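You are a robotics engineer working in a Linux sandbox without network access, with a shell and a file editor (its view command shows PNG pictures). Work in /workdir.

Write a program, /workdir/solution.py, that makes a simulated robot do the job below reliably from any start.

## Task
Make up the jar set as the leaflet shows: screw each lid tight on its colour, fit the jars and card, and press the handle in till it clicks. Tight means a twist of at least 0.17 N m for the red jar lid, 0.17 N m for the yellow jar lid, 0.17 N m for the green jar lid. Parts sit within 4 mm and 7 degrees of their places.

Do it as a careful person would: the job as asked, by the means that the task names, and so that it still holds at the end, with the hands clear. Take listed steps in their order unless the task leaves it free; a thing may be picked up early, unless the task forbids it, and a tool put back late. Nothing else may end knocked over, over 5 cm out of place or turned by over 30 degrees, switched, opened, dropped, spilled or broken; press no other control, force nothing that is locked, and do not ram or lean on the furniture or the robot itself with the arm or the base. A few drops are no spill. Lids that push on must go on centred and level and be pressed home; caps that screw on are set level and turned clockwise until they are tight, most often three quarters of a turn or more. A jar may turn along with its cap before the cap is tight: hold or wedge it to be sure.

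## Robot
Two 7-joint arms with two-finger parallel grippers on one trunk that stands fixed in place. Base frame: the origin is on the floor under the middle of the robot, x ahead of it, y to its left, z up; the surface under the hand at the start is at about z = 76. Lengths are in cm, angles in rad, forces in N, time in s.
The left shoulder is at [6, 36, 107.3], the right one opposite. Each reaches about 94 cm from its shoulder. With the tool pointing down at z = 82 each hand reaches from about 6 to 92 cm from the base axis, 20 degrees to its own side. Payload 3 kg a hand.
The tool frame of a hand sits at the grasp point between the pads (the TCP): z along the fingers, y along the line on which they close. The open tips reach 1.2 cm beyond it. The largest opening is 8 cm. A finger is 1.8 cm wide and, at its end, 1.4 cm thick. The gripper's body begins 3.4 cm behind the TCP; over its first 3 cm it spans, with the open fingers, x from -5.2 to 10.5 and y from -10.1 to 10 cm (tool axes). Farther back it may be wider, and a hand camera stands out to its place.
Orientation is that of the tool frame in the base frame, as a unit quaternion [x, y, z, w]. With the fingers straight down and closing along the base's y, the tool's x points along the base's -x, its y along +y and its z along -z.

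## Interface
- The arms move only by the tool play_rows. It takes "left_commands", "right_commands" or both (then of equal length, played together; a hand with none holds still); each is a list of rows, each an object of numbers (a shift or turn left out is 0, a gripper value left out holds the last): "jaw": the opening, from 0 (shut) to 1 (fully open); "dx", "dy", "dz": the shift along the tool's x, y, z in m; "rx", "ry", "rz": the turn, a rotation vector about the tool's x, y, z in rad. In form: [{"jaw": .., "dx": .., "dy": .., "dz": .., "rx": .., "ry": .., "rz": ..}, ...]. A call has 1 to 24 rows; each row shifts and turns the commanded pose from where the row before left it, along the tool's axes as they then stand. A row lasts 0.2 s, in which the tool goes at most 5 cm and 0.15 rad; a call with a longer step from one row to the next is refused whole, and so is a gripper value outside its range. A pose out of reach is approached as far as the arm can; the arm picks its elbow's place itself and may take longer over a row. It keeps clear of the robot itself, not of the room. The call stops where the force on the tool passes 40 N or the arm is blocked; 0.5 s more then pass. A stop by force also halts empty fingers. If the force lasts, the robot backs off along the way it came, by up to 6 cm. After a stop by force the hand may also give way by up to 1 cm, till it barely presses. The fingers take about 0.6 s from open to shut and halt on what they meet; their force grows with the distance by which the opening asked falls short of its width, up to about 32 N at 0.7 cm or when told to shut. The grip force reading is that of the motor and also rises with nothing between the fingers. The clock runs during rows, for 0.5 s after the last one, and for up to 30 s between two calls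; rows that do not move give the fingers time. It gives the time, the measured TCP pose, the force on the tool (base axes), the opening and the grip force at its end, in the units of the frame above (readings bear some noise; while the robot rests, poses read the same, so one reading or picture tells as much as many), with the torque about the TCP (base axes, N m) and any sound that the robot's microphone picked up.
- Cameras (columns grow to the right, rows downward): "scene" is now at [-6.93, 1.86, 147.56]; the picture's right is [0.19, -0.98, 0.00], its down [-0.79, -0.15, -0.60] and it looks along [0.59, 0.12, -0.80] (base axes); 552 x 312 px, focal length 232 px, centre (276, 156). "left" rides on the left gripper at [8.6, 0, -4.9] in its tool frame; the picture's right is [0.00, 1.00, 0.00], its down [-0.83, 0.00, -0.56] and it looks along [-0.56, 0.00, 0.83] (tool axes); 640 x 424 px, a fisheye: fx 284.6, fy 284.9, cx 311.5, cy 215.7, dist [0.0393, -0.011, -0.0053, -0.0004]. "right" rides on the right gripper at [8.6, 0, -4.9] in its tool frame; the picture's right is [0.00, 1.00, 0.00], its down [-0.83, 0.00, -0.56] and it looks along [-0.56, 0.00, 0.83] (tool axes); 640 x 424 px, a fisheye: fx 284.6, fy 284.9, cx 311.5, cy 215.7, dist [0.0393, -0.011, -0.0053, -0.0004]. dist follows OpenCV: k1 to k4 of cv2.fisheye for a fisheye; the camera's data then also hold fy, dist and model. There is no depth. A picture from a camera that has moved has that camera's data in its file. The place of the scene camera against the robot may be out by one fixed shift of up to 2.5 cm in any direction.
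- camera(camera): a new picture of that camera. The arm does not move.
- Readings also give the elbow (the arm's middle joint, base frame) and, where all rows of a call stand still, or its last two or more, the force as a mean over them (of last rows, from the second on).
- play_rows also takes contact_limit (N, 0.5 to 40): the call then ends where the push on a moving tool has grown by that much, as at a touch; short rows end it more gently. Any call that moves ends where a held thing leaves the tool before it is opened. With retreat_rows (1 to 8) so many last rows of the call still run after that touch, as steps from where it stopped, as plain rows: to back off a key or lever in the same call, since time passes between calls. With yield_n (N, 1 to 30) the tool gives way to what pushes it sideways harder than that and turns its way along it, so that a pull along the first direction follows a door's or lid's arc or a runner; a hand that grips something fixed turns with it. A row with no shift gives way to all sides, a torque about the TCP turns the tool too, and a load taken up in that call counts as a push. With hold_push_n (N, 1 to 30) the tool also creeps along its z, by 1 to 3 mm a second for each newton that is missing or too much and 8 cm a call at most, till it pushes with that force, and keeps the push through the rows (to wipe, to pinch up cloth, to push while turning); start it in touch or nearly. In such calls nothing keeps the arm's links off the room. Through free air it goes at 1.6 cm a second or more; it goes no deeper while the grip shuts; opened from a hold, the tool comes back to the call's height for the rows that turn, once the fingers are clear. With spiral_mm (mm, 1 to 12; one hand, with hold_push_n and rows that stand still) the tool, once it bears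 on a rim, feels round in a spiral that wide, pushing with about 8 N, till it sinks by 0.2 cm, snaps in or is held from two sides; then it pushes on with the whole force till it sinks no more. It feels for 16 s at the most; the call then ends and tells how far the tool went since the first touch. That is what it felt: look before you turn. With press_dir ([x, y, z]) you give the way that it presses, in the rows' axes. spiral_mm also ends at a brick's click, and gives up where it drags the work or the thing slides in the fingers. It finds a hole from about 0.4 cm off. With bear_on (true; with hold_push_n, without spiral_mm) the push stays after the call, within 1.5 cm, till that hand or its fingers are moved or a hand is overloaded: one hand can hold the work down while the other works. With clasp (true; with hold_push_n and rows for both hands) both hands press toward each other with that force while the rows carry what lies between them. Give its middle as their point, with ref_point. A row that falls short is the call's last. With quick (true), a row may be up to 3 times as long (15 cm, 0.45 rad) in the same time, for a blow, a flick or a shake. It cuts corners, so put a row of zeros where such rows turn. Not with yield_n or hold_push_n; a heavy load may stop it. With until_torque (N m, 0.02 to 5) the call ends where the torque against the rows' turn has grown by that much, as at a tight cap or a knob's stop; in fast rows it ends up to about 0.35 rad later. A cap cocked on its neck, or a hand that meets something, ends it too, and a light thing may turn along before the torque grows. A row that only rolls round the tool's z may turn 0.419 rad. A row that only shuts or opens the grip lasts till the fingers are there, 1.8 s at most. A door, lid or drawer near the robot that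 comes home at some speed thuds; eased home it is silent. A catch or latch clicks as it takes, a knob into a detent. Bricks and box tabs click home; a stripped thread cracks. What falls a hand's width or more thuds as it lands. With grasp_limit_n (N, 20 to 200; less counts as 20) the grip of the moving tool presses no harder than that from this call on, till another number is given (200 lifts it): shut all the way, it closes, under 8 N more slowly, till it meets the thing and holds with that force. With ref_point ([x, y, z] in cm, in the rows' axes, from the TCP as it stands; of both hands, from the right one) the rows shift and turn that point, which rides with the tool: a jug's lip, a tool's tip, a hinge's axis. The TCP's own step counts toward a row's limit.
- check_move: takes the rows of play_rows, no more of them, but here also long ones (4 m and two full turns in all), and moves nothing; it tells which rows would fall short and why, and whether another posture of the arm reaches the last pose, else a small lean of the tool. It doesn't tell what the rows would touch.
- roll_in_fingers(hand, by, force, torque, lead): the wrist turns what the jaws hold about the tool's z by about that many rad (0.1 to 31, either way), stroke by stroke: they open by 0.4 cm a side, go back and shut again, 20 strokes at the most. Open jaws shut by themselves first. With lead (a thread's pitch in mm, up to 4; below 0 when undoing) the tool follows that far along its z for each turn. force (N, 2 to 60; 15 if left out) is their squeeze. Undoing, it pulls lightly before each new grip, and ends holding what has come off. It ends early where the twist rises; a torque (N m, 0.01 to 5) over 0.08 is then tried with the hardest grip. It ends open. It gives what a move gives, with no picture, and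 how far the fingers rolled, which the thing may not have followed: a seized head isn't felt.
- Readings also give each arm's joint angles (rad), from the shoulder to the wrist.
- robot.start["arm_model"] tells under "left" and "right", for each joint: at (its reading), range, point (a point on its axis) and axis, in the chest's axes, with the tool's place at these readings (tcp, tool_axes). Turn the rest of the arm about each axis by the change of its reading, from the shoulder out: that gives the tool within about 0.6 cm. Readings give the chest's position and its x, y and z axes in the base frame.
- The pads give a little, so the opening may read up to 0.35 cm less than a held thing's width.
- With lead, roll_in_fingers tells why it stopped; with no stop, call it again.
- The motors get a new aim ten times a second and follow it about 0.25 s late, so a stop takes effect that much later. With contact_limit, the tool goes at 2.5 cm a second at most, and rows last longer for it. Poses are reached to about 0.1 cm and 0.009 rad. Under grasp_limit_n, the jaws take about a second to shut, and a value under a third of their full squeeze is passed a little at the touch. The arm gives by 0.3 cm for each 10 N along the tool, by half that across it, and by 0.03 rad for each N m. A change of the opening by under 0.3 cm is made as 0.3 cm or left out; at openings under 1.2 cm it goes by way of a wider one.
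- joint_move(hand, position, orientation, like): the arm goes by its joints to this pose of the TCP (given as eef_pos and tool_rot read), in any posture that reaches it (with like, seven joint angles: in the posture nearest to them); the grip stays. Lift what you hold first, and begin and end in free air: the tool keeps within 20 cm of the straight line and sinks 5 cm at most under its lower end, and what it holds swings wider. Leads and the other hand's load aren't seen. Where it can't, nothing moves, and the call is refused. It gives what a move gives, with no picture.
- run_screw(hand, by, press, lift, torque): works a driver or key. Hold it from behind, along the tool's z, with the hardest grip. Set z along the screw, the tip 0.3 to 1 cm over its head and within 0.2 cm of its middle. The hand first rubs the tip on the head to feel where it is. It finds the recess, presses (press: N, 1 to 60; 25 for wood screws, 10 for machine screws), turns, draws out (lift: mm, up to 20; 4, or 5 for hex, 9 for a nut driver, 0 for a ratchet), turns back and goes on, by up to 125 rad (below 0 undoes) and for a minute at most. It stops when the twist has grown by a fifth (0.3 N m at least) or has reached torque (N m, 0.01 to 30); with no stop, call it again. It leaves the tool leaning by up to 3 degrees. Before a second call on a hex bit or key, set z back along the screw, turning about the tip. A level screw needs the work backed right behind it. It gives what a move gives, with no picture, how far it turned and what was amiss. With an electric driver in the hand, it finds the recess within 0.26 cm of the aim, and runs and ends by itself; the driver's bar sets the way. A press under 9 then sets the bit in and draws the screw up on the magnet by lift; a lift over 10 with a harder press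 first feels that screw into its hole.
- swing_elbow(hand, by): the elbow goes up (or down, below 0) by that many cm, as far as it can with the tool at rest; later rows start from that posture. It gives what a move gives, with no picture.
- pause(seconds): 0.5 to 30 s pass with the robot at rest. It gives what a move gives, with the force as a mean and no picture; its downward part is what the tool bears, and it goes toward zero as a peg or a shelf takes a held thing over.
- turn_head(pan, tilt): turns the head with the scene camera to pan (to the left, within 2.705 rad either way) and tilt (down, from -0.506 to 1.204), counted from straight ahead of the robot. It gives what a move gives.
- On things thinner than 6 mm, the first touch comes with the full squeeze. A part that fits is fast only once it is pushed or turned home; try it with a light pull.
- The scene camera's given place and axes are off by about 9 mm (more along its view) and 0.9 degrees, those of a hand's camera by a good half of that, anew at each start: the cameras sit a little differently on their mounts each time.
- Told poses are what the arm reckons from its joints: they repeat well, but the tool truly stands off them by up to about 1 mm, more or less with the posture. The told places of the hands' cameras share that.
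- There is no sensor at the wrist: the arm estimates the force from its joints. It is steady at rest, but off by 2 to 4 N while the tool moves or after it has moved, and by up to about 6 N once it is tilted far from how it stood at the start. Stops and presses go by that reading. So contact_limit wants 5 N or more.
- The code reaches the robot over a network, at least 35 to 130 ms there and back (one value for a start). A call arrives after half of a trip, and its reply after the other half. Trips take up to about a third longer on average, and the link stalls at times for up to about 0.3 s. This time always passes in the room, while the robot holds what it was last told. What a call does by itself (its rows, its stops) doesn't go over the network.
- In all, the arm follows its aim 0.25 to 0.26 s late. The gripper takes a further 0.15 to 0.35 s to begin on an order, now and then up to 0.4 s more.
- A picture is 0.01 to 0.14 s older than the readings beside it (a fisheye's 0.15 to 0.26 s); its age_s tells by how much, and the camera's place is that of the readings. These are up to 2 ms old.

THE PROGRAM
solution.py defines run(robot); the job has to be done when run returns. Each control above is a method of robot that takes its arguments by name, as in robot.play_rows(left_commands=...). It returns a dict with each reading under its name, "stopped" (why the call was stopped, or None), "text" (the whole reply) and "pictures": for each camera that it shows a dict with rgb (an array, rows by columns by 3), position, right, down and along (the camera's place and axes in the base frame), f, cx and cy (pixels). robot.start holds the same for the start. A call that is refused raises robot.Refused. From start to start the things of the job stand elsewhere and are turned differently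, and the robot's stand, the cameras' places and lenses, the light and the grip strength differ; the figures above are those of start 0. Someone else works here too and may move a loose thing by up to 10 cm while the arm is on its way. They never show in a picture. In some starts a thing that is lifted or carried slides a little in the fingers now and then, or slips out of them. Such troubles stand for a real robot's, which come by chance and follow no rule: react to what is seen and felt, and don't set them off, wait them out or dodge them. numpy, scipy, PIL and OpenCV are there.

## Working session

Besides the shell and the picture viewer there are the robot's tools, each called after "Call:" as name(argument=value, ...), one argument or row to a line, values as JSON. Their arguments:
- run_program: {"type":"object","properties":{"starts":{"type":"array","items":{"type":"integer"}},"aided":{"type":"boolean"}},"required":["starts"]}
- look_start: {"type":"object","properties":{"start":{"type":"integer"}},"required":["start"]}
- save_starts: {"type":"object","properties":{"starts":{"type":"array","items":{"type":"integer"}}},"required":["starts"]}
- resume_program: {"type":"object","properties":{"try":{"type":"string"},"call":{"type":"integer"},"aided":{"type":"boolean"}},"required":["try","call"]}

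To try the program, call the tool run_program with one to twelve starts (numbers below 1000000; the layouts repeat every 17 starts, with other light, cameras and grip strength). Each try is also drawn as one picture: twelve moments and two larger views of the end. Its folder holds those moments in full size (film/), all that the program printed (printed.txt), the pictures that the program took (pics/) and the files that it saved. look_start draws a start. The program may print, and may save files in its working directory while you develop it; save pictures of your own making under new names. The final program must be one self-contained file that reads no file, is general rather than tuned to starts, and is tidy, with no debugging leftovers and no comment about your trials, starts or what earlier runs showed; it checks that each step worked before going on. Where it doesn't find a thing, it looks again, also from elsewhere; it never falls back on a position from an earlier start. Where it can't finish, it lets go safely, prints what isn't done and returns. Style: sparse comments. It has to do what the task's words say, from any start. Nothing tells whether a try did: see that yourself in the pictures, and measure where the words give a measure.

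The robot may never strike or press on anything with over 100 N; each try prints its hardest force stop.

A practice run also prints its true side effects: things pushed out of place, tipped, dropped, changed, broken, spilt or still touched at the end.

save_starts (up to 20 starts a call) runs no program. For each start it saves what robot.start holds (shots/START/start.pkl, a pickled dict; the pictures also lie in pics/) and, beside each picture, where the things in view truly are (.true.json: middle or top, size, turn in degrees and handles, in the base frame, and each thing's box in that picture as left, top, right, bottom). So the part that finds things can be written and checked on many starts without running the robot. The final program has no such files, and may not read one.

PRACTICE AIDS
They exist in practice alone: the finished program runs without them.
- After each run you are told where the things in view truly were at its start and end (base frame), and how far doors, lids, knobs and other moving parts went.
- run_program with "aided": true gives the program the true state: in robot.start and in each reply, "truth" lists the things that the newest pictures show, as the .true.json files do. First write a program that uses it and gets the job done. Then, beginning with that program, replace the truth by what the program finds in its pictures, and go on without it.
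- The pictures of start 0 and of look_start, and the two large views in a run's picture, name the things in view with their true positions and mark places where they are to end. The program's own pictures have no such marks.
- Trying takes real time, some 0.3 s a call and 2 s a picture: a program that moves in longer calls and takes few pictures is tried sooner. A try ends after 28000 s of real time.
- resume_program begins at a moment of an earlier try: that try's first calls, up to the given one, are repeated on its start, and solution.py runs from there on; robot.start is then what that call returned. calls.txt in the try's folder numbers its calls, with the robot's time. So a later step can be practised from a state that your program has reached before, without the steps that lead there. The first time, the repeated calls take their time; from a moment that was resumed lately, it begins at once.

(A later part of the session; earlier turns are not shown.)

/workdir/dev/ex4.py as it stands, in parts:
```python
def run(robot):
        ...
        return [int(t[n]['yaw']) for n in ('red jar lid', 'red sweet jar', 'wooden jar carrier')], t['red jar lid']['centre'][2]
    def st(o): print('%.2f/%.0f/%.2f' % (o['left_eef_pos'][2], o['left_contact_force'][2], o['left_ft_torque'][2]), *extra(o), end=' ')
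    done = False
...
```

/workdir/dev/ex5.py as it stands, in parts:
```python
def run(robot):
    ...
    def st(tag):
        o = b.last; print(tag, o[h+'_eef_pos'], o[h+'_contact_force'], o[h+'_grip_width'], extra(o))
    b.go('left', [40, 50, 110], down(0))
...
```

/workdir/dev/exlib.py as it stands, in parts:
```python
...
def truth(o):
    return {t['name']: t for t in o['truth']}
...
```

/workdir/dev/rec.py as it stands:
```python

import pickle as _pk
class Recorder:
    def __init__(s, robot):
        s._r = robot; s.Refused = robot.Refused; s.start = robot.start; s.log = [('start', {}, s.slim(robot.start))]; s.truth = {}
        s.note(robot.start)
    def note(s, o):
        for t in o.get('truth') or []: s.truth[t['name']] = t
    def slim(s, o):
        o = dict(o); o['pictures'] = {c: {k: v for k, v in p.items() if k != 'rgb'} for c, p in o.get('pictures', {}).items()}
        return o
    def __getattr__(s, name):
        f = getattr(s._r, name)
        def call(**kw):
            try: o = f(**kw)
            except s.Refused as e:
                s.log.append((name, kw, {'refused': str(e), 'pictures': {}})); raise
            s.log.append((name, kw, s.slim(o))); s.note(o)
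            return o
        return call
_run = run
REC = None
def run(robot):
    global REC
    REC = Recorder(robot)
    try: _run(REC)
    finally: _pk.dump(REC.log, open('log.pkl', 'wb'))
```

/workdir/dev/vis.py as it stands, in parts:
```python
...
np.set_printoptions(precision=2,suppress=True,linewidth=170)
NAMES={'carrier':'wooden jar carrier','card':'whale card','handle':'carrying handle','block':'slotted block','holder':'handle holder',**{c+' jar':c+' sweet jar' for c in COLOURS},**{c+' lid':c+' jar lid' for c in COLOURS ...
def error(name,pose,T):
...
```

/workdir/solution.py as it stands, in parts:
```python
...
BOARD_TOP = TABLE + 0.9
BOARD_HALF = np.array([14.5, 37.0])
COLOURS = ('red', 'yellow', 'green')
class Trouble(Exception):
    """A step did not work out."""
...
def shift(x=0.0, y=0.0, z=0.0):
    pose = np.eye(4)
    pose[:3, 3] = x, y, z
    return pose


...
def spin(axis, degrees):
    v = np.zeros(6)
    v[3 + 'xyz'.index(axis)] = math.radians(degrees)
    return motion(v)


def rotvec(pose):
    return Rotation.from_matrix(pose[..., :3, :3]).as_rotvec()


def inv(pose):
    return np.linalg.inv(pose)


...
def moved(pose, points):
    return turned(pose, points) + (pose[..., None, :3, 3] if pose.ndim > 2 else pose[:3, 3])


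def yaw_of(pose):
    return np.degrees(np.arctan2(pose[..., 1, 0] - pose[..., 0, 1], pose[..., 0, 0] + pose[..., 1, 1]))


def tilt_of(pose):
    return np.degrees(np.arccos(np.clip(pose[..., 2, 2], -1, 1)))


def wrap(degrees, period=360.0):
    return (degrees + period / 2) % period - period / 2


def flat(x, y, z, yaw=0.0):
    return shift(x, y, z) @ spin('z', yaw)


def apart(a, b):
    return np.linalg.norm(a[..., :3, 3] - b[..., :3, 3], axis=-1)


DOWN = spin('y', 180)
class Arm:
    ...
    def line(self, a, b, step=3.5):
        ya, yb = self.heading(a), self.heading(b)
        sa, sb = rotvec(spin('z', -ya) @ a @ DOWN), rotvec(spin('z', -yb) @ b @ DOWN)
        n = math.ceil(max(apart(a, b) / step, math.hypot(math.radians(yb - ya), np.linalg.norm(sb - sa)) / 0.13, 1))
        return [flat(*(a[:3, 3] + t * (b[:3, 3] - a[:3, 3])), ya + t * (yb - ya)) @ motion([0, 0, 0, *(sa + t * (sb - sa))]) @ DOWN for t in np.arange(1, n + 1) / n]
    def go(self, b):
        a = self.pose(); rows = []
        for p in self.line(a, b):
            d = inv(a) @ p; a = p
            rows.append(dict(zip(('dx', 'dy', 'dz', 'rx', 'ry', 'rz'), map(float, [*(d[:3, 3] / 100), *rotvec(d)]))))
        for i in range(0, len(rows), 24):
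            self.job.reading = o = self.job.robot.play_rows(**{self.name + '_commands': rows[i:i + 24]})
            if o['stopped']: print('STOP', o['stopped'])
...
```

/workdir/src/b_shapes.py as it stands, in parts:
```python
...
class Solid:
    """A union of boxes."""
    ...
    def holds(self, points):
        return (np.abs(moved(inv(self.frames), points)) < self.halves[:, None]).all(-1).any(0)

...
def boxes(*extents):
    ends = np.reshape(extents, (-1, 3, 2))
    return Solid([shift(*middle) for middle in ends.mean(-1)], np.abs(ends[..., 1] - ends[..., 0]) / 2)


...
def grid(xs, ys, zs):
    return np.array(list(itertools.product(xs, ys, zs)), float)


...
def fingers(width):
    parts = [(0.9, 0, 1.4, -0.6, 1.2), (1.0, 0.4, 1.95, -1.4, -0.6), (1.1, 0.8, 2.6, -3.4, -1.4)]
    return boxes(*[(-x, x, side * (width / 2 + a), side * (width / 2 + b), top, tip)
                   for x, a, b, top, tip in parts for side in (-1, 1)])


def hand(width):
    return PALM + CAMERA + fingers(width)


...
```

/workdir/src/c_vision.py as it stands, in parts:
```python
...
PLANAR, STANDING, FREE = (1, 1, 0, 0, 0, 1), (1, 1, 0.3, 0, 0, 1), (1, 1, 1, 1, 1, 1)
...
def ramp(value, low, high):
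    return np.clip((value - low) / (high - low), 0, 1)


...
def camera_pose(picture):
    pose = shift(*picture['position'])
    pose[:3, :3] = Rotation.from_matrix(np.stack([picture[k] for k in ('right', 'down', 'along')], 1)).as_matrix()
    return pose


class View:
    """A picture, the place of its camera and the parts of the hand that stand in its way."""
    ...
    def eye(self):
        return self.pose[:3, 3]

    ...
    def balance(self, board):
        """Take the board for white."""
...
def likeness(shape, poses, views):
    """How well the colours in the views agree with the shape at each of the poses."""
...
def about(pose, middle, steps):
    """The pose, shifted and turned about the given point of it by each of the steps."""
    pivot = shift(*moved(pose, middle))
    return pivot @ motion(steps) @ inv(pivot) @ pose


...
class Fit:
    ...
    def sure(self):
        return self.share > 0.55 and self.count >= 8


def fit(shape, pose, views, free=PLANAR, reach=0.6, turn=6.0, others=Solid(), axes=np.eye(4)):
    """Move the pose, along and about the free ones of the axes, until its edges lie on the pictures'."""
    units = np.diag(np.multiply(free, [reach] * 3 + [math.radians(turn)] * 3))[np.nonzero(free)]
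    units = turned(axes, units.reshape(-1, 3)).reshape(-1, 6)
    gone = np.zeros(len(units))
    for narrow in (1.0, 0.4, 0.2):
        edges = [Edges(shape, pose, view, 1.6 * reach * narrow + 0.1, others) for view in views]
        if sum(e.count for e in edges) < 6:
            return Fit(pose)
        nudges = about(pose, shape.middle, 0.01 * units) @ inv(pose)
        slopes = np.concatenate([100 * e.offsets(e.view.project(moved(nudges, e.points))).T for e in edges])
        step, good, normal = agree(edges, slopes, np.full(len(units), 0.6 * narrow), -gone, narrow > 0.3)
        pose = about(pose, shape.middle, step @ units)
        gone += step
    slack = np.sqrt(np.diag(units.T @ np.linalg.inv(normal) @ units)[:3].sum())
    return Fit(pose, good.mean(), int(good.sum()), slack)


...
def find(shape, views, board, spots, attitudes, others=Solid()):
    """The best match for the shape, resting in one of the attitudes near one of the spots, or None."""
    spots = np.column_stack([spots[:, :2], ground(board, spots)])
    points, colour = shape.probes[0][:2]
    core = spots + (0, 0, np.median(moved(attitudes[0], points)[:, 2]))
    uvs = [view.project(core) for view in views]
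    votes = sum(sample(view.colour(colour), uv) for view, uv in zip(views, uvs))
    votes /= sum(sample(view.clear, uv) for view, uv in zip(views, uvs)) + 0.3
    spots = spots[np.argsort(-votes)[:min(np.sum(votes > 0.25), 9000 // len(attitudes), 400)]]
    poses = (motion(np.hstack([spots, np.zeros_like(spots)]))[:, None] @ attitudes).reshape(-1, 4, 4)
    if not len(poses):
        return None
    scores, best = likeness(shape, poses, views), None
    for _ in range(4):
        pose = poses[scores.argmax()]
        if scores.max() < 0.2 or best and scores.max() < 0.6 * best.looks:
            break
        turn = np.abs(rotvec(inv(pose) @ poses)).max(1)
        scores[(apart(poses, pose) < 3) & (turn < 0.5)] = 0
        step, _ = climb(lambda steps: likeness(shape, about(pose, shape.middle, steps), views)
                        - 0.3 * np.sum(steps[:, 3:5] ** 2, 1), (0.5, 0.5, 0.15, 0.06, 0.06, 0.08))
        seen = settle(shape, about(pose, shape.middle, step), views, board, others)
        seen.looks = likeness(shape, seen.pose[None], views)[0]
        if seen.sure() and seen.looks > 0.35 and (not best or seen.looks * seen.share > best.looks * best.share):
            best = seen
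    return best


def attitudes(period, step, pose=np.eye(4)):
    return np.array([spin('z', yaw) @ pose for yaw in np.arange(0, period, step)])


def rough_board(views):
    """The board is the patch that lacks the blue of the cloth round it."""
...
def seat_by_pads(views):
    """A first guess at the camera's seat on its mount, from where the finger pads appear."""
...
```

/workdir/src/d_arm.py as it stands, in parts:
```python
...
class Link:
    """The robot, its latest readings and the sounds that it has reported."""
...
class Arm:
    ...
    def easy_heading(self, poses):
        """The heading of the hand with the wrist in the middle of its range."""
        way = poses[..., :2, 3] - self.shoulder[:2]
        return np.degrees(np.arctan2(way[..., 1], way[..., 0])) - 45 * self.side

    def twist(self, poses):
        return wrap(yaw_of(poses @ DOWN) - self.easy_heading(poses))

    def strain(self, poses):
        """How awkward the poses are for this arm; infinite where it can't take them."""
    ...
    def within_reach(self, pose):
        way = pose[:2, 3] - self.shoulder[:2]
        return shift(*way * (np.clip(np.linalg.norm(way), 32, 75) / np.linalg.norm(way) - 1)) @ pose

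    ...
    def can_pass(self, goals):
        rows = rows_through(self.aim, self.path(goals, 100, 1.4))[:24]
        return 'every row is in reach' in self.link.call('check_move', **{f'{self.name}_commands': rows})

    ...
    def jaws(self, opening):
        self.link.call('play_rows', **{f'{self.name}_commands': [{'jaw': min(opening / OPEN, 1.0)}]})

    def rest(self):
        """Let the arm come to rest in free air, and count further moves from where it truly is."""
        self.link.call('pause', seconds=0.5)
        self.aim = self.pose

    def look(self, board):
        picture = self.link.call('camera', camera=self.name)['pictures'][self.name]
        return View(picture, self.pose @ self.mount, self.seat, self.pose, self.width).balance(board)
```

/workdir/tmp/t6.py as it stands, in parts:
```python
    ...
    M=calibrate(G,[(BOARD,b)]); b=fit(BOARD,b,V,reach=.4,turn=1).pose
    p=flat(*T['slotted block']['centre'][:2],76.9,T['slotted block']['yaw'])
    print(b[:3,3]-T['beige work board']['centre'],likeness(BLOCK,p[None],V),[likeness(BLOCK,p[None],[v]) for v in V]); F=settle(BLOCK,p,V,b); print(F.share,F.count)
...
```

View /workdir/tmp/a.png

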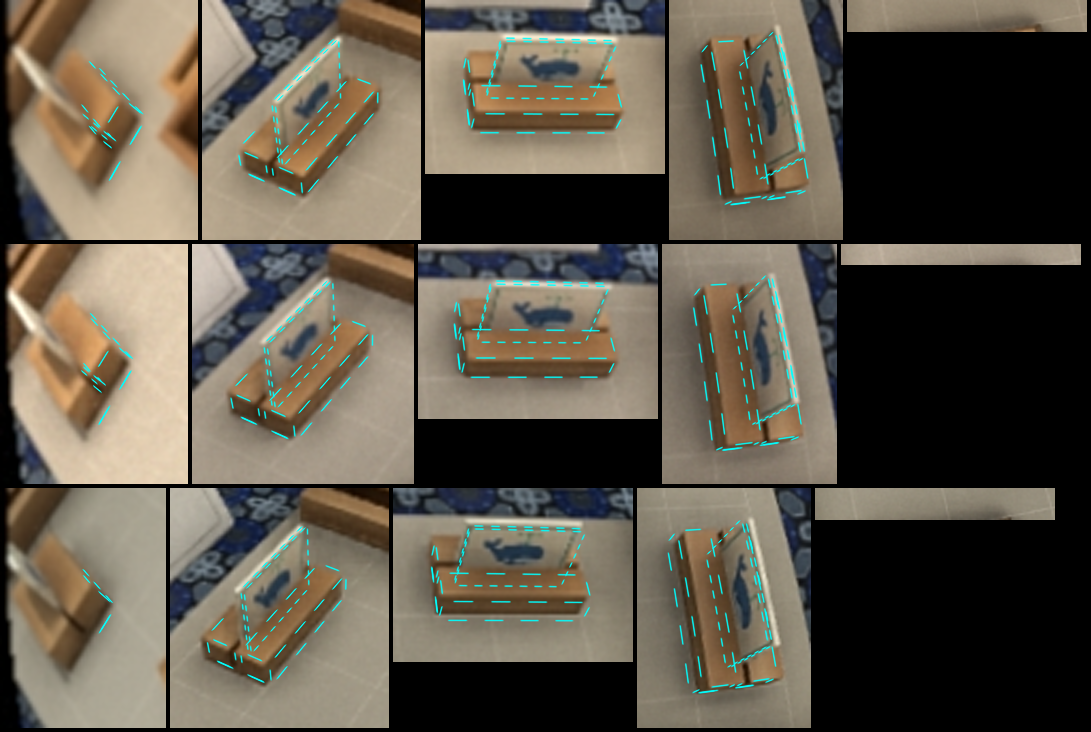

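```bash
cd /workdir; python - <<'E'
s=open('src/c_vision.py').read()
s=s.replace('''        seen.looks = likeness(shape, seen.pose[None], views)[0]
        if seen.sure() and seen.looks > 0.35 and (not best or seen.looks * seen.share > best.looks * best.share):
            best = seen''','''        seen.looks = likeness(shape, seen.pose[None], views)[0]
        if seen.sure() and seen.looks > 0.35 and (not best or seen.merit() > best.merit()):
            best = seen''')
s=s.replace('''        return self.share > 0.55 and self.count >= 8
''','''        return self.share > 0.5 and self.count >= 8

    def merit(self):
        return self.looks * self.share * self.count / (self.count + 20)
''')
open('src/c_vision.py','w').write(s)
E
cat > src/e_parts.py <<'E'


# ---------------------------------------------------------------- parts

class Grip:
    """A way to hold a part: the tool's pose in the part's frame, and the opening before and while holding."""

    def __init__(self, point, width, opening, heading=0, lean=0, cost=0.0, free=(1, 0, 1, 0, 1, 0)):
        self.pose = flat(*point, heading) @ DOWN @ spin('y', lean)
        self.width, self.opening, self.free = width, opening, free
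        self.cost = cost + abs(lean) / 10


class Part:
    """A thing on the table: the turns that leave it the same, its grips and its seat in the carrier."""

    def __init__(self, shape, attitudes, turns=attitudes(1, 1), grips=(), seat=None, standoff=7.0):
        self.shape, self.attitudes, self.turns = shape, attitudes, turns
        self.grips, self.seat, self.standoff = grips, seat, standoff


LYING = shift(z=JAR_HALF) @ spin('x', 90) @ shift(z=-JAR_HEIGHT / 2)
JAR_GRIPS = [Grip((0, 0, 5), 5.05, 7.4, lean=lean) for lean in (0, -15, 15, -30, 30, -45, 45, 55)]
NECK_GRIPS = [Grip((0, 0, 7.15), 4.3, 6.4, heading, lean, 4, (1, 0, 1, 0, 1, 1)) for heading in range(0, 90, 15) for lean in (0, -15)]
LID_ON, LID_TIGHT, THREAD = 6.6, 6.05, 0.4

PARTS = {
    'carrier': Part(CARRIER, attitudes(360, 10),
                    grips=[Grip((x, 0, 2.4), 1.05, 3.5, heading) for x in (-PITCH / 2, PITCH / 2) for heading in (-90, 90)]),
    'holder': Part(HOLDER, attitudes(180, 10)),
    'block': Part(BLOCK, attitudes(180, 15)),
    'card': Part(CARD, None, grips=[Grip((0, 0, 4.8), 0.2, 2.4, heading, lean) for heading in (0, 180) for lean in (0, -12, 12)],
                 seat=shift(0, SLOT_Y, FLOOR), standoff=6),
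    'handle': Part(HANDLE, None, attitudes(360, 180), [Grip((0, 0, 12.2), 1.75, 4.6, lean=lean) for lean in (0, -10, 12)],
                   shift(z=FLOOR), 6),
}
for index, colour in enumerate(COLOURS):
    pocket = shift((index - 1) * PITCH, 0, FLOOR)
    PARTS[f'{colour} jar'] = Part(JARS[colour], np.concatenate([attitudes(90, 10), attitudes(360, 15, LYING)]),
                                  attitudes(360, 90), JAR_GRIPS + NECK_GRIPS, pocket)
    PARTS[f'{colour} lid'] = Part(LIDS[colour], attitudes(1, 1), attitudes(360, 15), [Grip((0, 0, 1.6), 4.95, 7.2)],
                                  pocket @ shift(z=LID_TIGHT), 8)

# In the board's frame: what it rests on, the gifts and the leaflet behind it, and the space that loose things may fill.
FLOORS = BOARD.bulk + boxes((-30, 40, -60, 70, -5, -0.9))
BACKDROP = boxes((16.2, 37, 19, 41, -1, 12.8)) + boxes((0, 8, -31, 22, 0, 30)).at(shift(16.3, 0, -0.9) @ spin('y', 24))
CLUTTER = boxes((-25, 17, -50, 60, 0, JAR_HEIGHT))
E
cat > src/f_job.py <<'E'


# ---------------------------------------------------------------- the work cell

SURVEY = {'left': ((-4, 12, 102, 75), (-6, 20, 104, 0), (-4, 32, 101, -85), (-3, 24, 97, -160)),
          'right': ((-4, -4, 102, -60), (-6, -10, 104, 0), (-4, -20, 101, 90), (-3, -10, 97, 165))}


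class Slipped(Trouble):
    """A held thing has left the fingers."""


class Cell:
    """What is known of the table, and the looking and moving that every step needs."""

    def __init__(self, robot):
        self.link = Link(robot)
        self.arms = [Arm(self.link, name) for name in ('left', 'right')]
        self.board = rough_board([View(picture, camera_pose(picture)) for picture in robot.start['pictures'].values()])
        self.where, self.fitted, self.calibrated = {}, [], False

    def things(self, *but):
        return sum((PARTS[name].shape.bulk.at(pose) for name, pose in self.where.items() if name not in but), Solid())

    def obstacles(self, *but):
        return self.things(*but) + BACKDROP.at(self.board)

    def note(self, name, pose):
        if name == 'carrier':
            for rider in self.fitted:
                self.where[rider] = pose @ inv(self.where[name]) @ self.where[rider]
        self.where[name] = pose

    def move(self, arm, *goals, **options):
        stopped = arm.go(*goals, **options)
        if arm.load:
            self.note(arm.load, arm.pose @ arm.held)
            if arm.width < 0.4 * arm.grip.width or 'left the tool' in (stopped or ''):
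                arm.load = None
                raise Slipped('it slipped from the fingers')
        return stopped

    def route(self, arm, start, goal, load=Solid()):
        """The way over everything from one pose to another."""
        if apart(start, goal) < 1.5 and np.linalg.norm(rotvec(inv(start) @ goal)) < 0.1:
            return [goal]
        body, others = hand(OPEN) + load, self.obstacles(arm.load) + CLUTTER.at(self.board)
        for height in np.arange(min(start[2, 3], goal[2, 3]), 108):
            ends = [shift(z=max(height - pose[2, 3], 0)) @ pose for pose in (start, goal)]
            if body.gap(ends + arm.line(*ends, 2.5, 0.2), others).min() > 1.5:
                break
        return [*ends, goal]

    def travel(self, arm, goal, opening=None):
        for other in self.arms:
            if other is not arm and goal is not arm.home:
                self.park(other)
        load = PARTS[arm.load].shape.bulk.at(arm.held) if arm.load else Solid()
        for _ in range(2):
            stopped = self.move(arm, *self.route(arm, arm.aim, goal, load), opening=opening)
            arm.rest()
            if stopped:
                raise Trouble(f'the {arm.name} arm was stopped on its way')
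            if apart(arm.pose, goal) < 0.5 and np.linalg.norm(rotvec(inv(arm.pose) @ goal)) < 0.04:
                return
        raise Trouble(f'the {arm.name} arm does not get there')

    def park(self, arm):
        if apart(arm.pose, arm.home) > 2:
            self.travel(arm, arm.home)

    def look_from(self, arm, pose):
        self.travel(arm, arm.within_reach(pose))
        return arm.look(self.board)

    def survey(self):
        """Look over the whole board and find what is missing."""
        groups = []
        for arm in self.arms:
            spot = self.board[:2, 3]
            groups.append([self.look_from(arm, flat(*spot + (x, y), z, yaw) @ DOWN) for x, y, z, yaw in SURVEY[arm.name]])
        views = sum(groups, [])
        if not self.calibrated:
            for group in groups:
                seat_by_pads(group)
            self.board = fit(BOARD, rough_board(views), views, reach=1.2, turn=2).pose
            self.calibrate(groups)
        self.find_missing(views)
        if not self.calibrated and 'carrier' in self.where:
            self.calibrate(groups)
            self.calibrated = True
            self.where.clear()
            self.find_missing(views)

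    def calibrate(self, groups):
        level = [(PARTS[name].shape, pose) for name, pose in self.where.items()
                 if name in ('carrier', 'holder') and tilt_of(pose) < 1]
        for arm, seat in zip(self.arms, calibrate(groups, [(BOARD, self.board), *level])):
            arm.seat = seat
        self.board = fit(BOARD, self.board, sum(groups, []), reach=0.4, turn=1).pose
        for view in sum(groups, []):
            view.balance(self.board)

    def find_missing(self, views):
        for name, part in PARTS.items():
            if name not in self.where and part.attitudes is not None:
                self.find(name, views)
        for name, stand in (('card', 'block'), ('handle', 'holder')):
            if name not in self.where and stand in self.where:
                pose = self.where[stand] @ shift(z=GROOVE_FLOOR)
                self.where[name] = pose if pose[0, 1] > 0 else pose @ spin('z', 180)
        check(self, 'found', *self.where)  #D

    def find(self, name, views, near=None):
        part = PARTS[name]
        spots = moved(self.board, grid(np.arange(-22, 16), np.arange(-44, 55), (0,)))
        if near is not None:
            spots = spots[np.linalg.norm(spots[:, :2] - near[:2, 3], axis=1) < 16]
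        others = self.things(name, *(self.fitted if name == 'carrier' else ()))
        if name in ('carrier', 'holder', 'block'):
            wood = self.things(*(other for other in PARTS if other == name or other not in ('carrier', 'holder', 'block')))
            spots = spots[~Solid(wood.frames, wood.halves + (1, 1, 5)).holds(spots)]
        seen = find(part.shape, views, self.board, spots, part.attitudes, others)
        if seen:
            self.note(name, seen.pose)
        return bool(seen)

    def confirm(self, name, views, free=PLANAR):
        """Refit a thing near its known place; tells whether it is there."""
        shape = PARTS[name].shape
        seen = fit(shape, self.where[name], views, free, 0.5, 5, self.things(name))
        seen.looks = likeness(shape, seen.pose[None], views)[0]
        check(self, 'confirm', name, seen=seen)  #D
        if seen.sure() and seen.looks > 0.3:
            self.note(name, seen.pose)
            return True
        return False

    def look_round(self, arm, point, headings, height=97):
        """Pictures of a point from the given headings."""
        height += HANDLE_HEIGHT - 6 if arm.load == 'handle' else 0
        poses = [flat(*point[:2], height, heading) @ shift(-4) @ DOWN for heading in headings]
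        poses = [arm.within_reach(pose) for pose in poses]
        return [self.look_from(arm, pose) for pose in sorted(poses, key=lambda pose: abs(arm.twist(pose) - arm.twist(arm.aim)))]

    def search(self, name):
        """Find a thing again that is not where it was."""
        near = self.where.get(name)
        if near is not None:
            arm = min(self.arms, key=lambda arm: (not arm.load, np.linalg.norm(near[:3, 3] - arm.shoulder)))
            views = self.look_round(arm, near[:3, 3], arm.easy_heading(near) + np.array([-110, 0, 110]), 99)
            if PARTS[name].attitudes is None:
                if self.confirm(name, views):
                    return
            elif self.find(name, views, near):
                check(self, 'refound', name)  #D
                return
            if arm.load:
                raise Trouble(f'the {name} is not in sight')
            del self.where[name]
        self.survey()
        if name not in self.where:
            raise Trouble(f'the {name} is not to be seen')

    def check_load(self, arm, view):
        """See how the load sits in the fingers."""
        tool = arm.pose
        seen = fit(PARTS[arm.load].shape, tool @ arm.held, [view], arm.grip.free, 0.4, 5, self.things(arm.load), tool)
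        check(self, 'load', arm.load, seen=seen, arm=arm)  #D
        if seen.sure() and USE_LOAD:
            arm.held = inv(tool) @ seen.pose
            self.note(arm.load, seen.pose)

    # ------------------------------------------------------------ taking and putting

    def cramp(self, poses, opening, others):
        """How tight the room is for a hand at the poses; infinite where it doesn't fit."""
        flat_poses = poses.reshape(-1, 4, 4)
        gap = hand(opening).gap(flat_poses, others)
        fits = (gap > 0.15) & (hand(opening).gap(flat_poses, FLOORS.at(self.board)) > 0.15) & (tilt_of(flat_poses @ DOWN) < 62)
        return np.where(fits, 5 * ramp(-gap, -2, 0) ** 2, np.inf).reshape(poses.shape[:-2])

    def ways(self, name, courses, but=()):
        """The ways to take a thing and put it through one of the courses of poses, best first."""
        part, found = PARTS[name], []
        starts = self.where[name] @ part.turns
        around, ahead = self.obstacles(name), self.obstacles(name, *but)
        for grip in part.grips:
            takes = (starts @ grip.pose)[:, None] @ np.array([np.eye(4), shift(z=-part.standoff)])
            puts = courses @ grip.pose
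            rooms = self.cramp(takes, grip.opening, around).max(1), self.cramp(puts, grip.width + 0.8, ahead).max(1)
            for arm in self.arms:
                cost = (rooms[0] + arm.strain(takes).max(1))[:, None] + rooms[1] + arm.strain(puts).max(1) + grip.cost
                cost += np.abs(arm.twist(takes[:, :1]) - arm.twist(puts[:, 0])) / 200 + (apart(arm.pose, arm.home) < 2) * 0.3
                found += [(cost[i, j], arm, grip, starts[i], j) for i, j in np.argwhere(np.isfinite(cost))]
        return sorted(found, key=lambda way: way[0])

    def take(self, name, courses, but=()):
        """Pick up a thing so that it can go through one of the courses; gives the arm and the course's number."""
        part = PARTS[name]
        for cost, arm, grip, start, number in self.ways(name, courses, but)[:6]:
            above = start @ grip.pose @ shift(z=-part.standoff)
            self.park(next(other for other in self.arms if other is not arm))
            if arm.can_pass([above, start @ grip.pose, above, *courses[number] @ grip.pose]):
                break
            print('   cannot pass', arm.name, cost)  #D
        else:
            raise Trouble(f'no way to take the {name} to its place')
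        print('   way', name, arm.name, '%.1f' % cost, 'grip', part.grips.index(grip), 'twist %.0f %.0f' % (arm.twist(above), arm.twist(courses[number][0] @ grip.pose)))  #D
        self.where[name] = start
        views = []
        if name in ('card', 'handle'):
            sides = yaw_of(start) + np.array([-90, 90])
            side = min(sides, key=lambda heading: abs(wrap(heading - yaw_of(above @ DOWN))) + abs(wrap(heading - arm.easy_heading(start))))
            views = self.look_round(arm, moved(flat(*start[:3, 3], side), (-5, 0, 0)), [side], 93 if name == 'card' else 98)
        self.travel(arm, above, grip.opening)
        if not self.confirm(name, views + [arm.look(self.board)]):
            self.search(name)
            raise Trouble('it was not where it had been seen')
        tool = self.where[name] @ grip.pose
        self.move(arm, tool @ shift(z=-part.standoff), tool @ shift(z=-4), step=2)
        if self.move(arm, tool, step=1, contact_limit=9):
            raise Trouble('the fingers met something')
        arm.jaws(0)
        if not 0.5 * grip.width < arm.width or abs(arm.width - grip.width) > 0.4:
            raise Trouble(f'the fingers closed to {arm.width} cm')
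        arm.load, arm.grip, arm.held = name, grip, inv(grip.pose)
        self.check_load(arm, arm.look(self.board))  #D
        return arm, number

    def release(self, arm, gap=1.2, rise=5.0):
        arm.load = None
        arm.jaws(arm.width + gap)
        self.move(arm, arm.aim @ shift(z=-rise), step=1.5)
        arm.rest()

    def lower(self, arm, place, beyond=0.4, limit=7):
        """Bring the load down to its place; gives the height above it at which it was stopped."""
        goal = place @ inv(arm.held)
        self.move(arm, place @ shift(z=-beyond) @ inv(arm.held), step=0.3, contact_limit=limit)
        return (arm.pose[:3, 3] - goal[:3, 3]) @ place[:3, 2]

    def free_places(self, name):
        """Level places on the board with room round them, nearest first."""
        spots = moved(self.board, grid(np.arange(-10, 8.1, 3), np.arange(-24, 33, 3), (0,)))
        places = np.array([shift(*spot) for spot in spots])
        room = PARTS[name].shape.bulk.gap(places, self.obstacles(name))
        return places[np.argsort(apart(places, self.where[name]) + 10 * np.maximum(5 - room, 0))[:8]]

    def set_down(self, arm, place):
        self.travel(arm, shift(z=2) @ place @ inv(arm.held))
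        self.check_load(arm, arm.look(self.board))
        self.move(arm, shift(z=2) @ place @ inv(arm.held))
        self.lower(arm, place, 0.8)
        self.release(arm)

    def stow(self, arm):
        """Put the load down safely: in its stand, or on a free place of the board."""
        name = arm.load
        stand = {'card': 'block', 'handle': 'holder'}.get(name)
        places = (self.where[stand] @ shift(z=GROOVE_FLOOR))[None] if stand else self.free_places(name)
        places = (places[:, None] @ attitudes(360, 180 if stand else 30)).reshape(-1, 4, 4)
        tools = places @ inv(arm.held)
        cost = arm.strain(tools) + self.cramp(tools, arm.grip.width + 1.2, self.obstacles(name)) + apart(tools, arm.pose) / 10
        self.set_down(arm, places[cost.argmin()])


# ---------------------------------------------------------------- the job

class Job(Cell):
    """The steps of the leaflet."""

    def courses(self, name, carrier):
        """The poses that a part goes through at the carrier, for each way round that it may go in."""
        part = PARTS[name]
        if name == 'card':
            steps = [shift(z=0.7) @ spin('x', 10) @ shift(z=z) for z in (1.5, -0.7, 8)]
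            return carrier @ part.seat @ np.array([steps])
        if name.endswith('lid'):
            steps = [shift(z=2.2) @ spin('z', 45), spin('z', 45), spin('z', 22), np.eye(4), spin('z', -22), spin('z', -45)]
            return carrier @ part.seat @ attitudes(360, 180)[:, None] @ np.array(steps)
        return carrier @ part.seat @ part.turns[:, None] @ np.array([shift(z=3.2), np.eye(4)])

    def spared(self, name):
        """Lids and card go in closer to the set than the room's rough outlines allow."""
        return ['carrier', *self.fitted] if name == 'card' or name.endswith('lid') else []

    def suits(self, name, carrier, most=9):
        """Whether the carrier would stand firm there, with the part in reach of its seat."""
        feet = moved(inv(self.board) @ carrier, grid((-PITCH, PITCH), (0,), (0,)))
        if tilt_of(carrier) > 3 or (np.abs(feet[:, :2]) > BOARD_HALF - 2).any():
            return False
        before = self.where['carrier']
        self.note('carrier', carrier)
        ways = self.ways(name, self.courses(name, carrier), self.spared(name))
        self.note('carrier', before)
        return bool(ways) and ways[0][0] < most

    def bring_carrier(self, name):
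        """Slide the carrier to the nearest place that suits the part."""
        now = self.where['carrier']
        lever = min((jar for jar in self.fitted if jar.endswith('jar')), key=lambda jar: jar != 'yellow jar', default='carrier')
        others = self.obstacles('carrier', *self.fitted)
        level = flat(*now[:2, 3], BOARD_TOP, yaw_of(now))
        steps = grid(np.arange(-16, 17, 2), np.arange(-24, 25, 3), np.radians(np.arange(-60, 61, 20)))
        steps = steps[np.argsort(np.linalg.norm(steps * (1, 1, 12), axis=1))]
        for step in steps:
            slide = about(level, np.zeros(3), np.linspace(0, 1, 9)[:, None] * np.insert(step, 2, (0, 0, 0)))
            room = CARRIER.bulk.gap(slide, others)
            corners = moved(inv(self.board) @ slide[-1], grid((-10, 10), (-5, 5), (0,)))
            if room[-1] < 2 or room.min() < min(room[0], 1) - 0.01 or (np.abs(corners[:, :2]) > BOARD_HALF).any():
                continue
            courses = (slide[::4] @ inv(now) @ self.where[lever])[None]
            if lever != 'carrier':
                courses = courses @ PARTS[lever].turns[:, None]
            if self.suits(name, slide[-1], 7) and self.drag(lever, now, slide):
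                return
        raise Trouble(f'no place for the carrier suits the {name}')

    def drag(self, lever, now, slide):
        """Move the carrier through the poses, by a wall of its own or by a jar in it."""
        inside = inv(now) @ self.where[lever]
        grips = PARTS[lever].grips if lever == 'carrier' else [Grip((0, 0, 5), 5.05, 7.0, heading) for heading in range(0, 360, 90)]
        grips = [grip for grip in grips if lever == 'carrier' or abs((inside @ grip.pose)[0, 0]) > 0.7]
        others = self.obstacles('carrier', *self.fitted)
        options = [(float((arm.strain(tools) + self.cramp(tools, grip.opening, others)).max()), arm, grip)
                   for grip in grips for tools in [np.array([now, *slide]) @ inside @ grip.pose] for arm in self.arms]
        cost, arm, grip = min(options, key=lambda option: option[0])
        if cost > 6:
            return False
        print('   drag', lever, arm.name, slide[-1][:2, 3] - now[:2, 3], yaw_of(slide[-1]) - yaw_of(now))  #D
        self.travel(arm, now @ inside @ grip.pose @ shift(z=-7), grip.opening)
        self.check_carrier([arm.look(self.board)])
        tool = self.where[lever] @ grip.pose
        self.move(arm, tool @ shift(z=-7), tool @ shift(z=-4), step=2)
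        if self.move(arm, tool, step=1, contact_limit=9):
            raise Trouble('the fingers met something')
        arm.jaws(0)
        if abs(arm.width - grip.width) > 0.4:
            raise Trouble(f'the fingers closed to {arm.width} cm')
        arm.load, arm.grip, arm.held = 'carrier', grip, inv(inside @ grip.pose)
        lift = shift(z=0.6 if lever == 'carrier' else 0)
        self.move(arm, *(lift @ slide[::4] @ inv(arm.held)), step=1, turn=0.06)
        if lever == 'carrier':
            self.lower(arm, slide[-1])
        self.release(arm, 1.6, 7)
        self.note('carrier', slide[-1])
        self.check_carrier([arm.look(self.board)], 8)
        return True

    def check_carrier(self, views, leeway=1.0):
        before = self.where['carrier']
        if not self.confirm('carrier', views):
            self.search('carrier')
            if leeway < 2:
                raise Trouble('the carrier was not where it had been seen')

    def fetch(self, name):
        """Bring a part above its seat; gives the arm and the part's course in the carrier's frame."""
        arm = next((arm for arm in self.arms if arm.load == name), None)
        if arm:
            tools = self.courses(name, self.where['carrier']) @ inv(arm.held)
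            cost = (arm.strain(tools) + self.cramp(tools, arm.grip.width + 0.8, self.obstacles(name, *self.spared(name)))).max(1)
            number = cost.argmin()
            if cost[number] > 12:
                self.stow(arm)
                arm = None
        if not arm:
            for needed in ('carrier', name):
                if needed not in self.where:
                    self.search(needed)
            if name.endswith('jar') and tilt_of(self.where[name]) > 45:
                self.stand_up(name)
            if not self.suits(name, self.where['carrier']):
                self.bring_carrier(name)
            arm, number = self.take(name, self.courses(name, self.where['carrier']), self.spared(name))
        course = self.courses(name, np.eye(4))[number]
        self.travel(arm, self.where['carrier'] @ course[0] @ inv(arm.held))
        view = arm.look(self.board)
        self.check_load(arm, view)
        self.check_carrier([view])
        return arm, course, view

    def stand_up(self, name):
        places = (self.free_places(name)[:, None] @ attitudes(360, 30)).reshape(-1, 1, 4, 4)
        arm, number = self.take(name, places)
        self.set_down(arm, places[number, 0])

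    def fit_jar(self, name):
        arm, course, _ = self.fetch(name)
        above, seat = self.where['carrier'] @ course
        self.move(arm, above @ inv(arm.held))
        short = self.lower(arm, seat)
        print('   short %.2f' % short)  #D
        if short > 0.5:
            self.move(arm, above @ inv(arm.held), step=1)
            raise Trouble('it did not go into its pocket')
        self.release(arm, 1.6)
        self.where[name] = seat
        self.fitted.append(name)
        view = arm.look(self.board)
        self.confirm('carrier', [view])
        self.confirm(name, [view])

    def screw_lid(self, name):
        jar = name.replace('lid', 'jar')
        arm, course, view = self.fetch(name)
        self.confirm(jar, [view])
        heading = yaw_of(course[3])

        def lid(height, angle):
            return flat(*moved(self.where[jar], (0, 0, height)), yaw_of(self.where['carrier']) + heading + angle)
        self.move(arm, lid(LID_ON + 1.5, 45) @ inv(arm.held))
        short = self.lower(arm, lid(LID_ON, 45), 0.6, 6)
        print('   short %.2f' % short)  #D
        if abs(short) > 0.4:
            self.move(arm, lid(LID_ON + 1.5, 45) @ inv(arm.held), step=1)
            raise Trouble('it did not sit down on the neck')
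        turned_by, tight = 0, False
        while not tight:
            before = self.where['carrier']
            start = lid(LID_ON - THREAD * turned_by / 360, 45)
            if turned_by:
                self.move(arm, start @ inv(arm.held), turn=0.14)
                arm.jaws(0)
                arm.load = name
            angle = 0
            while angle < 85 and not tight:
                self.move(arm, start @ flat(0, 0, -0.4 - THREAD * angle / 360, -angle) @ inv(arm.held), step=0.15)
                angle = min(angle + 22.5, 90)
                stopped = self.move(arm, start @ flat(0, 0, -0.4 - THREAD * angle / 360, -angle) @ inv(arm.held), turn=0.07, until_torque=0.3)
                angle = wrap(yaw_of(start) - yaw_of(arm.pose @ arm.held))
                self.confirm('carrier', [arm.look(self.board)])
                along = wrap(yaw_of(before) - yaw_of(self.where['carrier']))
                screwlog(self, arm, name, turned_by + angle, along, stopped)  #D
                tight = along > 1.5
            turned_by += angle
            end = start @ flat(0, 0, -THREAD * angle / 360, -angle)
            self.move(arm, end @ inv(arm.held), step=0.2)
            if tight:
                self.move(arm, end @ spin('z', 3.5) @ inv(arm.held), turn=0.03)
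            arm.load = None
            arm.jaws(6.0)
            if turned_by > 1200:
                raise Trouble('it does not get tight')
        self.move(arm, shift(z=6) @ arm.aim, step=1.5)
        arm.rest()
        self.where[name] = lid(LID_TIGHT, 0)
        self.fitted.append(name)
        view = arm.look(self.board)
        self.confirm('carrier', [view])
        self.confirm(name, [view], STANDING)

    def fit_card(self, name):
        arm, course, _ = self.fetch(name)
        above, seat, _ = self.where['carrier'] @ course
        self.move(arm, above @ inv(arm.held))
        short = self.lower(arm, seat, 0.1, 6)
        print('   short %.2f' % short)  #D
        if short > 1.05:
            self.move(arm, above @ inv(arm.held), step=1)
            raise Trouble('it did not go into its slot')
        self.release(arm, 0.6, 7)
        self.where[name] = self.where['carrier'] @ PARTS[name].seat
        self.fitted.append(name)
        self.confirm(name, [arm.look(self.board)])

    def fit_handle(self, name):
        arm, course, _ = self.fetch(name)
        above, seat = self.where['carrier'] @ course
        self.move(arm, above @ inv(arm.held))
        self.link.heard = ''
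        short = self.lower(arm, seat, 0.4, 12)
        print('   short %.2f' % short, self.link.heard)  #D
        if short > 1.2:
            self.move(arm, above @ inv(arm.held), step=1)
            raise Trouble('it did not go into its sockets')
        self.release(arm, 2, 4)
        self.where[name] = seat
        self.fitted.append(name)
        self.confirm(name, [arm.look(self.board)])

    def persist(self, step, name):
        for attempt in range(5):
            try:
                step(name)
                return True
            except Trouble as trouble:
                print(f'{name}: {trouble}')
                self.recover(name, attempt, trouble)
        return False

    def recover(self, name, attempt, trouble):
        try:
            for arm in self.arms:
                if arm.load and attempt % 2:
                    self.stow(arm)
                elif not arm.load and arm.pose[2, 3] < 93:
                    arm.rest()
                    arm.jaws(max(arm.width + 1, 3))
                    self.move(arm, shift(z=5) @ arm.aim, step=2)
            if isinstance(trouble, Slipped) or 'fingers' in str(trouble):
                self.search(name)
        except Trouble as further:
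            print(f'{name}: {further}')

    def work(self):
        self.survey()
        steps = [(self.fit_jar, f'{colour} jar') for colour in COLOURS] + [(self.screw_lid, f'{colour} lid') for colour in COLOURS]
        for step, name in steps + [(self.fit_card, 'card'), (self.fit_handle, 'handle')]:
            if not self.persist(step, name):
                print(f'Not done: the {name} and what follows it.')
                break
        for arm in self.arms:
            self.park(arm)


def run(robot):
    Job(robot).work()
E
cat > dev/dbg.py <<'E'


USE_LOAD = False
np.set_printoptions(precision=2, suppress=True, linewidth=200)
NAMES = {'carrier': 'wooden jar carrier', 'card': 'whale card', 'handle': 'carrying handle', 'block': 'slotted block', 'holder': 'handle holder',
         **{c + ' jar': c + ' sweet jar' for c in COLOURS}, **{c + ' lid': c + ' jar lid' for c in COLOURS}}
LOG = open('debug.txt', 'w')
_print = print
def print(*a):
    s = ' '.join(map(str, a)); LOG.write('[%d] %s\n' % (len(REC.log) - 1, s)); LOG.flush()
    if not s.startswith(' '): _print('[%d]' % (len(REC.log) - 1), s)
def error(name, pose):
    t = REC.truth.get(NAMES[name])
    if not t: return None
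    mid = {'carrier': (0, -0.91, 1.5), 'card': (0, 0, 2.3), 'handle': (0, 0, 6.4), 'block': (0, 0, .85), 'holder': (0, 0, 1.05)}.get(name, (0, 0, 3.65) if 'jar' in name else (0, 0, .8))
    per = 90 if 'jar' in name else 360 if name in ('carrier', 'card') else 180
    return np.r_[moved(pose, np.array(mid, float)) - t['centre'], 0 if 'lid' in name else wrap(yaw_of(pose) - t['yaw'], per), tilt_of(pose) - t['tilt']]
def check(job, tag, *names, seen=None, arm=None):
    for n in names:
        REC.log[-1][2].setdefault('notes', []).append((tag, n, job.where[n].copy(), seen and seen.pose, {k: v.copy() for k, v in job.where.items()}, job.board, [a.seat for a in job.arms]))
        print('  ', tag, n, 'was', error(n, job.where[n]), *(('fit', error(n, seen.pose), 'moved %.2f share %.2f n %d looks %.2f slack %.2f' % (apart(seen.pose, job.where[n]), seen.share, seen.count, seen.looks, seen.slack)) if seen else ()))
def screwlog(job, arm, name, total, along, stopped):
    t = [REC.truth.get(NAMES[n], {}) for n in (name, name.replace('lid', 'jar'), 'carrier')]
    r = job.link.reading
    print('   screw %.0f along %.1f z %.2f F %.0f T %.2f' % (total, along, arm.pose[2, 3], r[arm.name + '_contact_force'][2], r[arm.name + '_ft_torque'][2]), 'STOP' if stopped else '', [x.get('yaw') for x in t], t[0].get('centre'), t[0].get('tilt'))
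E
cat > build.sh <<'E'
#!/bin/bash
cd /workdir
if [ "$1" = final ]; then cat src/[a-z]_*.py | grep -v '#D$' > solution.py; else cat src/[a-z]_*.py dev/dbg.py dev/rec.py > solution.py; fi
python -m py_compile solution.py && wc -l solution.py
E
chmod +x build.sh; ./build.sh
```

```text
1393 solution.py
```

Call:
run_program(
  starts=[0],
  aided=true,
)

```text
start 0: the program crashed; ended at 0 s after 0 calls; force stops 0; side effects: none; picture: runs/018_start0/film.png
truly, at the start (base frame, cm): wooden jar carrier middle [53.3, 7.9, 78.4], turned -90.0 degrees; red sweet jar middle [52.3, 28.0, 80.5], turned -107.0 degrees; yellow sweet jar middle [42.7, 1.1, 80.5], turned 119.0 degrees; green sweet jar middle [36.5, 39.6, 80.5], turned -97.0 degrees; whale card middle [59.8, -13.1, 79.7], turned -90.0 degrees; red jar lid middle [52.0, -12.6, 77.7], turned 91.0 degrees; yellow jar lid middle [41.6, 9.5, 77.7], turned 118.0 degrees; green jar lid middle [34.5, -5.5, 77.4], turned 179.0 degrees; carrying handle middle [51.3, -24.6, 83.8], turned 0.0 degrees; gift with a red bow middle [76.0, 35.7, 85.9], turned -89.0 degrees; handle holder middle [51.3, -24.6, 77.9], turned 0.0 degrees; slotted block middle [59.8, -13.1, 77.7], turned -90.0 degrees; beige work board middle [50.3, 7.9, 76.4], turned -90.0 degrees; leaflet middle [76.5, -0.9, 89.3], turned -89.0 degrees; maroon gift middle [76.1, 35.9, 79.2], turned -91.0 degrees
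truly, at the end (base frame, cm): wooden jar carrier middle [53.3, 7.9, 78.4], turned -90.0 degrees; red sweet jar middle [52.3, 28.0, 80.5], turned -107.0 degrees; yellow sweet jar middle [42.7, 1.1, 80.5], turned 119.0 degrees; green sweet jar middle [36.5, 39.6, 80.5], turned -97.0 degrees; whale card middle [59.8, -13.1, 79.7], turned -90.0 degrees; red jar lid middle [52.0, -12.6, 77.7], turned 91.0 degrees; yellow jar lid middle [41.6, 9.5, 77.7], turned 118.0 degrees; green jar lid middle [34.5, -5.5, 77.4], turned 179.0 degrees; carrying handle middle [51.3, -24.6, 83.8], turned 0.0 degrees; gift with a red bow middle [76.0, 35.7, 85.9], turned -89.0 degrees; handle holder middle [51.3, -24.6, 77.9], turned 0.0 degrees; slotted block middle [59.8, -13.1, 77.7], turned -90.0 degrees; beige work board middle [50.3, 7.9, 76.4], turned -90.0 degrees; leaflet middle [76.5, -0.9, 89.3], turned -89.0 degrees; maroon gift middle [76.1, 35.9, 79.2], turned -91.0 degrees
Traceback (most recent call last):
  File "solution.py", line 1392, in run
    try: _run(REC)
         ~~~~^^^^^
  File "solution.py", line 1341, in run
    Job(robot).work()
    ~~~~~~~~~~~~~~~^^
  File "solution.py", line 1330, in work
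    self.survey()
    ~~~~~~~~~~~^^
  File "solution.py", line 903, in survey
    groups.append([self.look_from(arm, flat(*spot + (x, y), z, yaw) @ DOWN) for x, y, z, yaw in SURVEY[arm.name]])
                   ~~~~~~~~~~~~~~^^^^^^^^^^^^^^^^^^^^^^^^^^^^^^^^^^^^^^^^^^
  File "solution.py", line 895, in look_from
    self.travel(arm, arm.within_reach(pose))
    ~~~~~~~~~~~^^^^^^^^^^^^^^^^^^^^^^^^^^^^^
  File "solution.py", line 879, in travel
    self.park(other)
    ~~~~~~~~~^^^^^^^
  File "solution.py", line 892, in park
    self.travel(arm, arm.home)
    ~~~~~~~~~~~^^^^^^^^^^^^^^^
  File "solution.py", line 882, in travel
    stopped = self.move(arm, *self.route(arm, arm.aim, goal, load), opening=opening)
                              ~~~~~~~~~~^^^^^^^^^^^^^^^^^^^^^^^^^^
  File "solution.py", line 874, in route
    return [*ends, goal]
             ^^^^
UnboundLocalError: cannot access local variable 'ends' where it is not associated with a value
```

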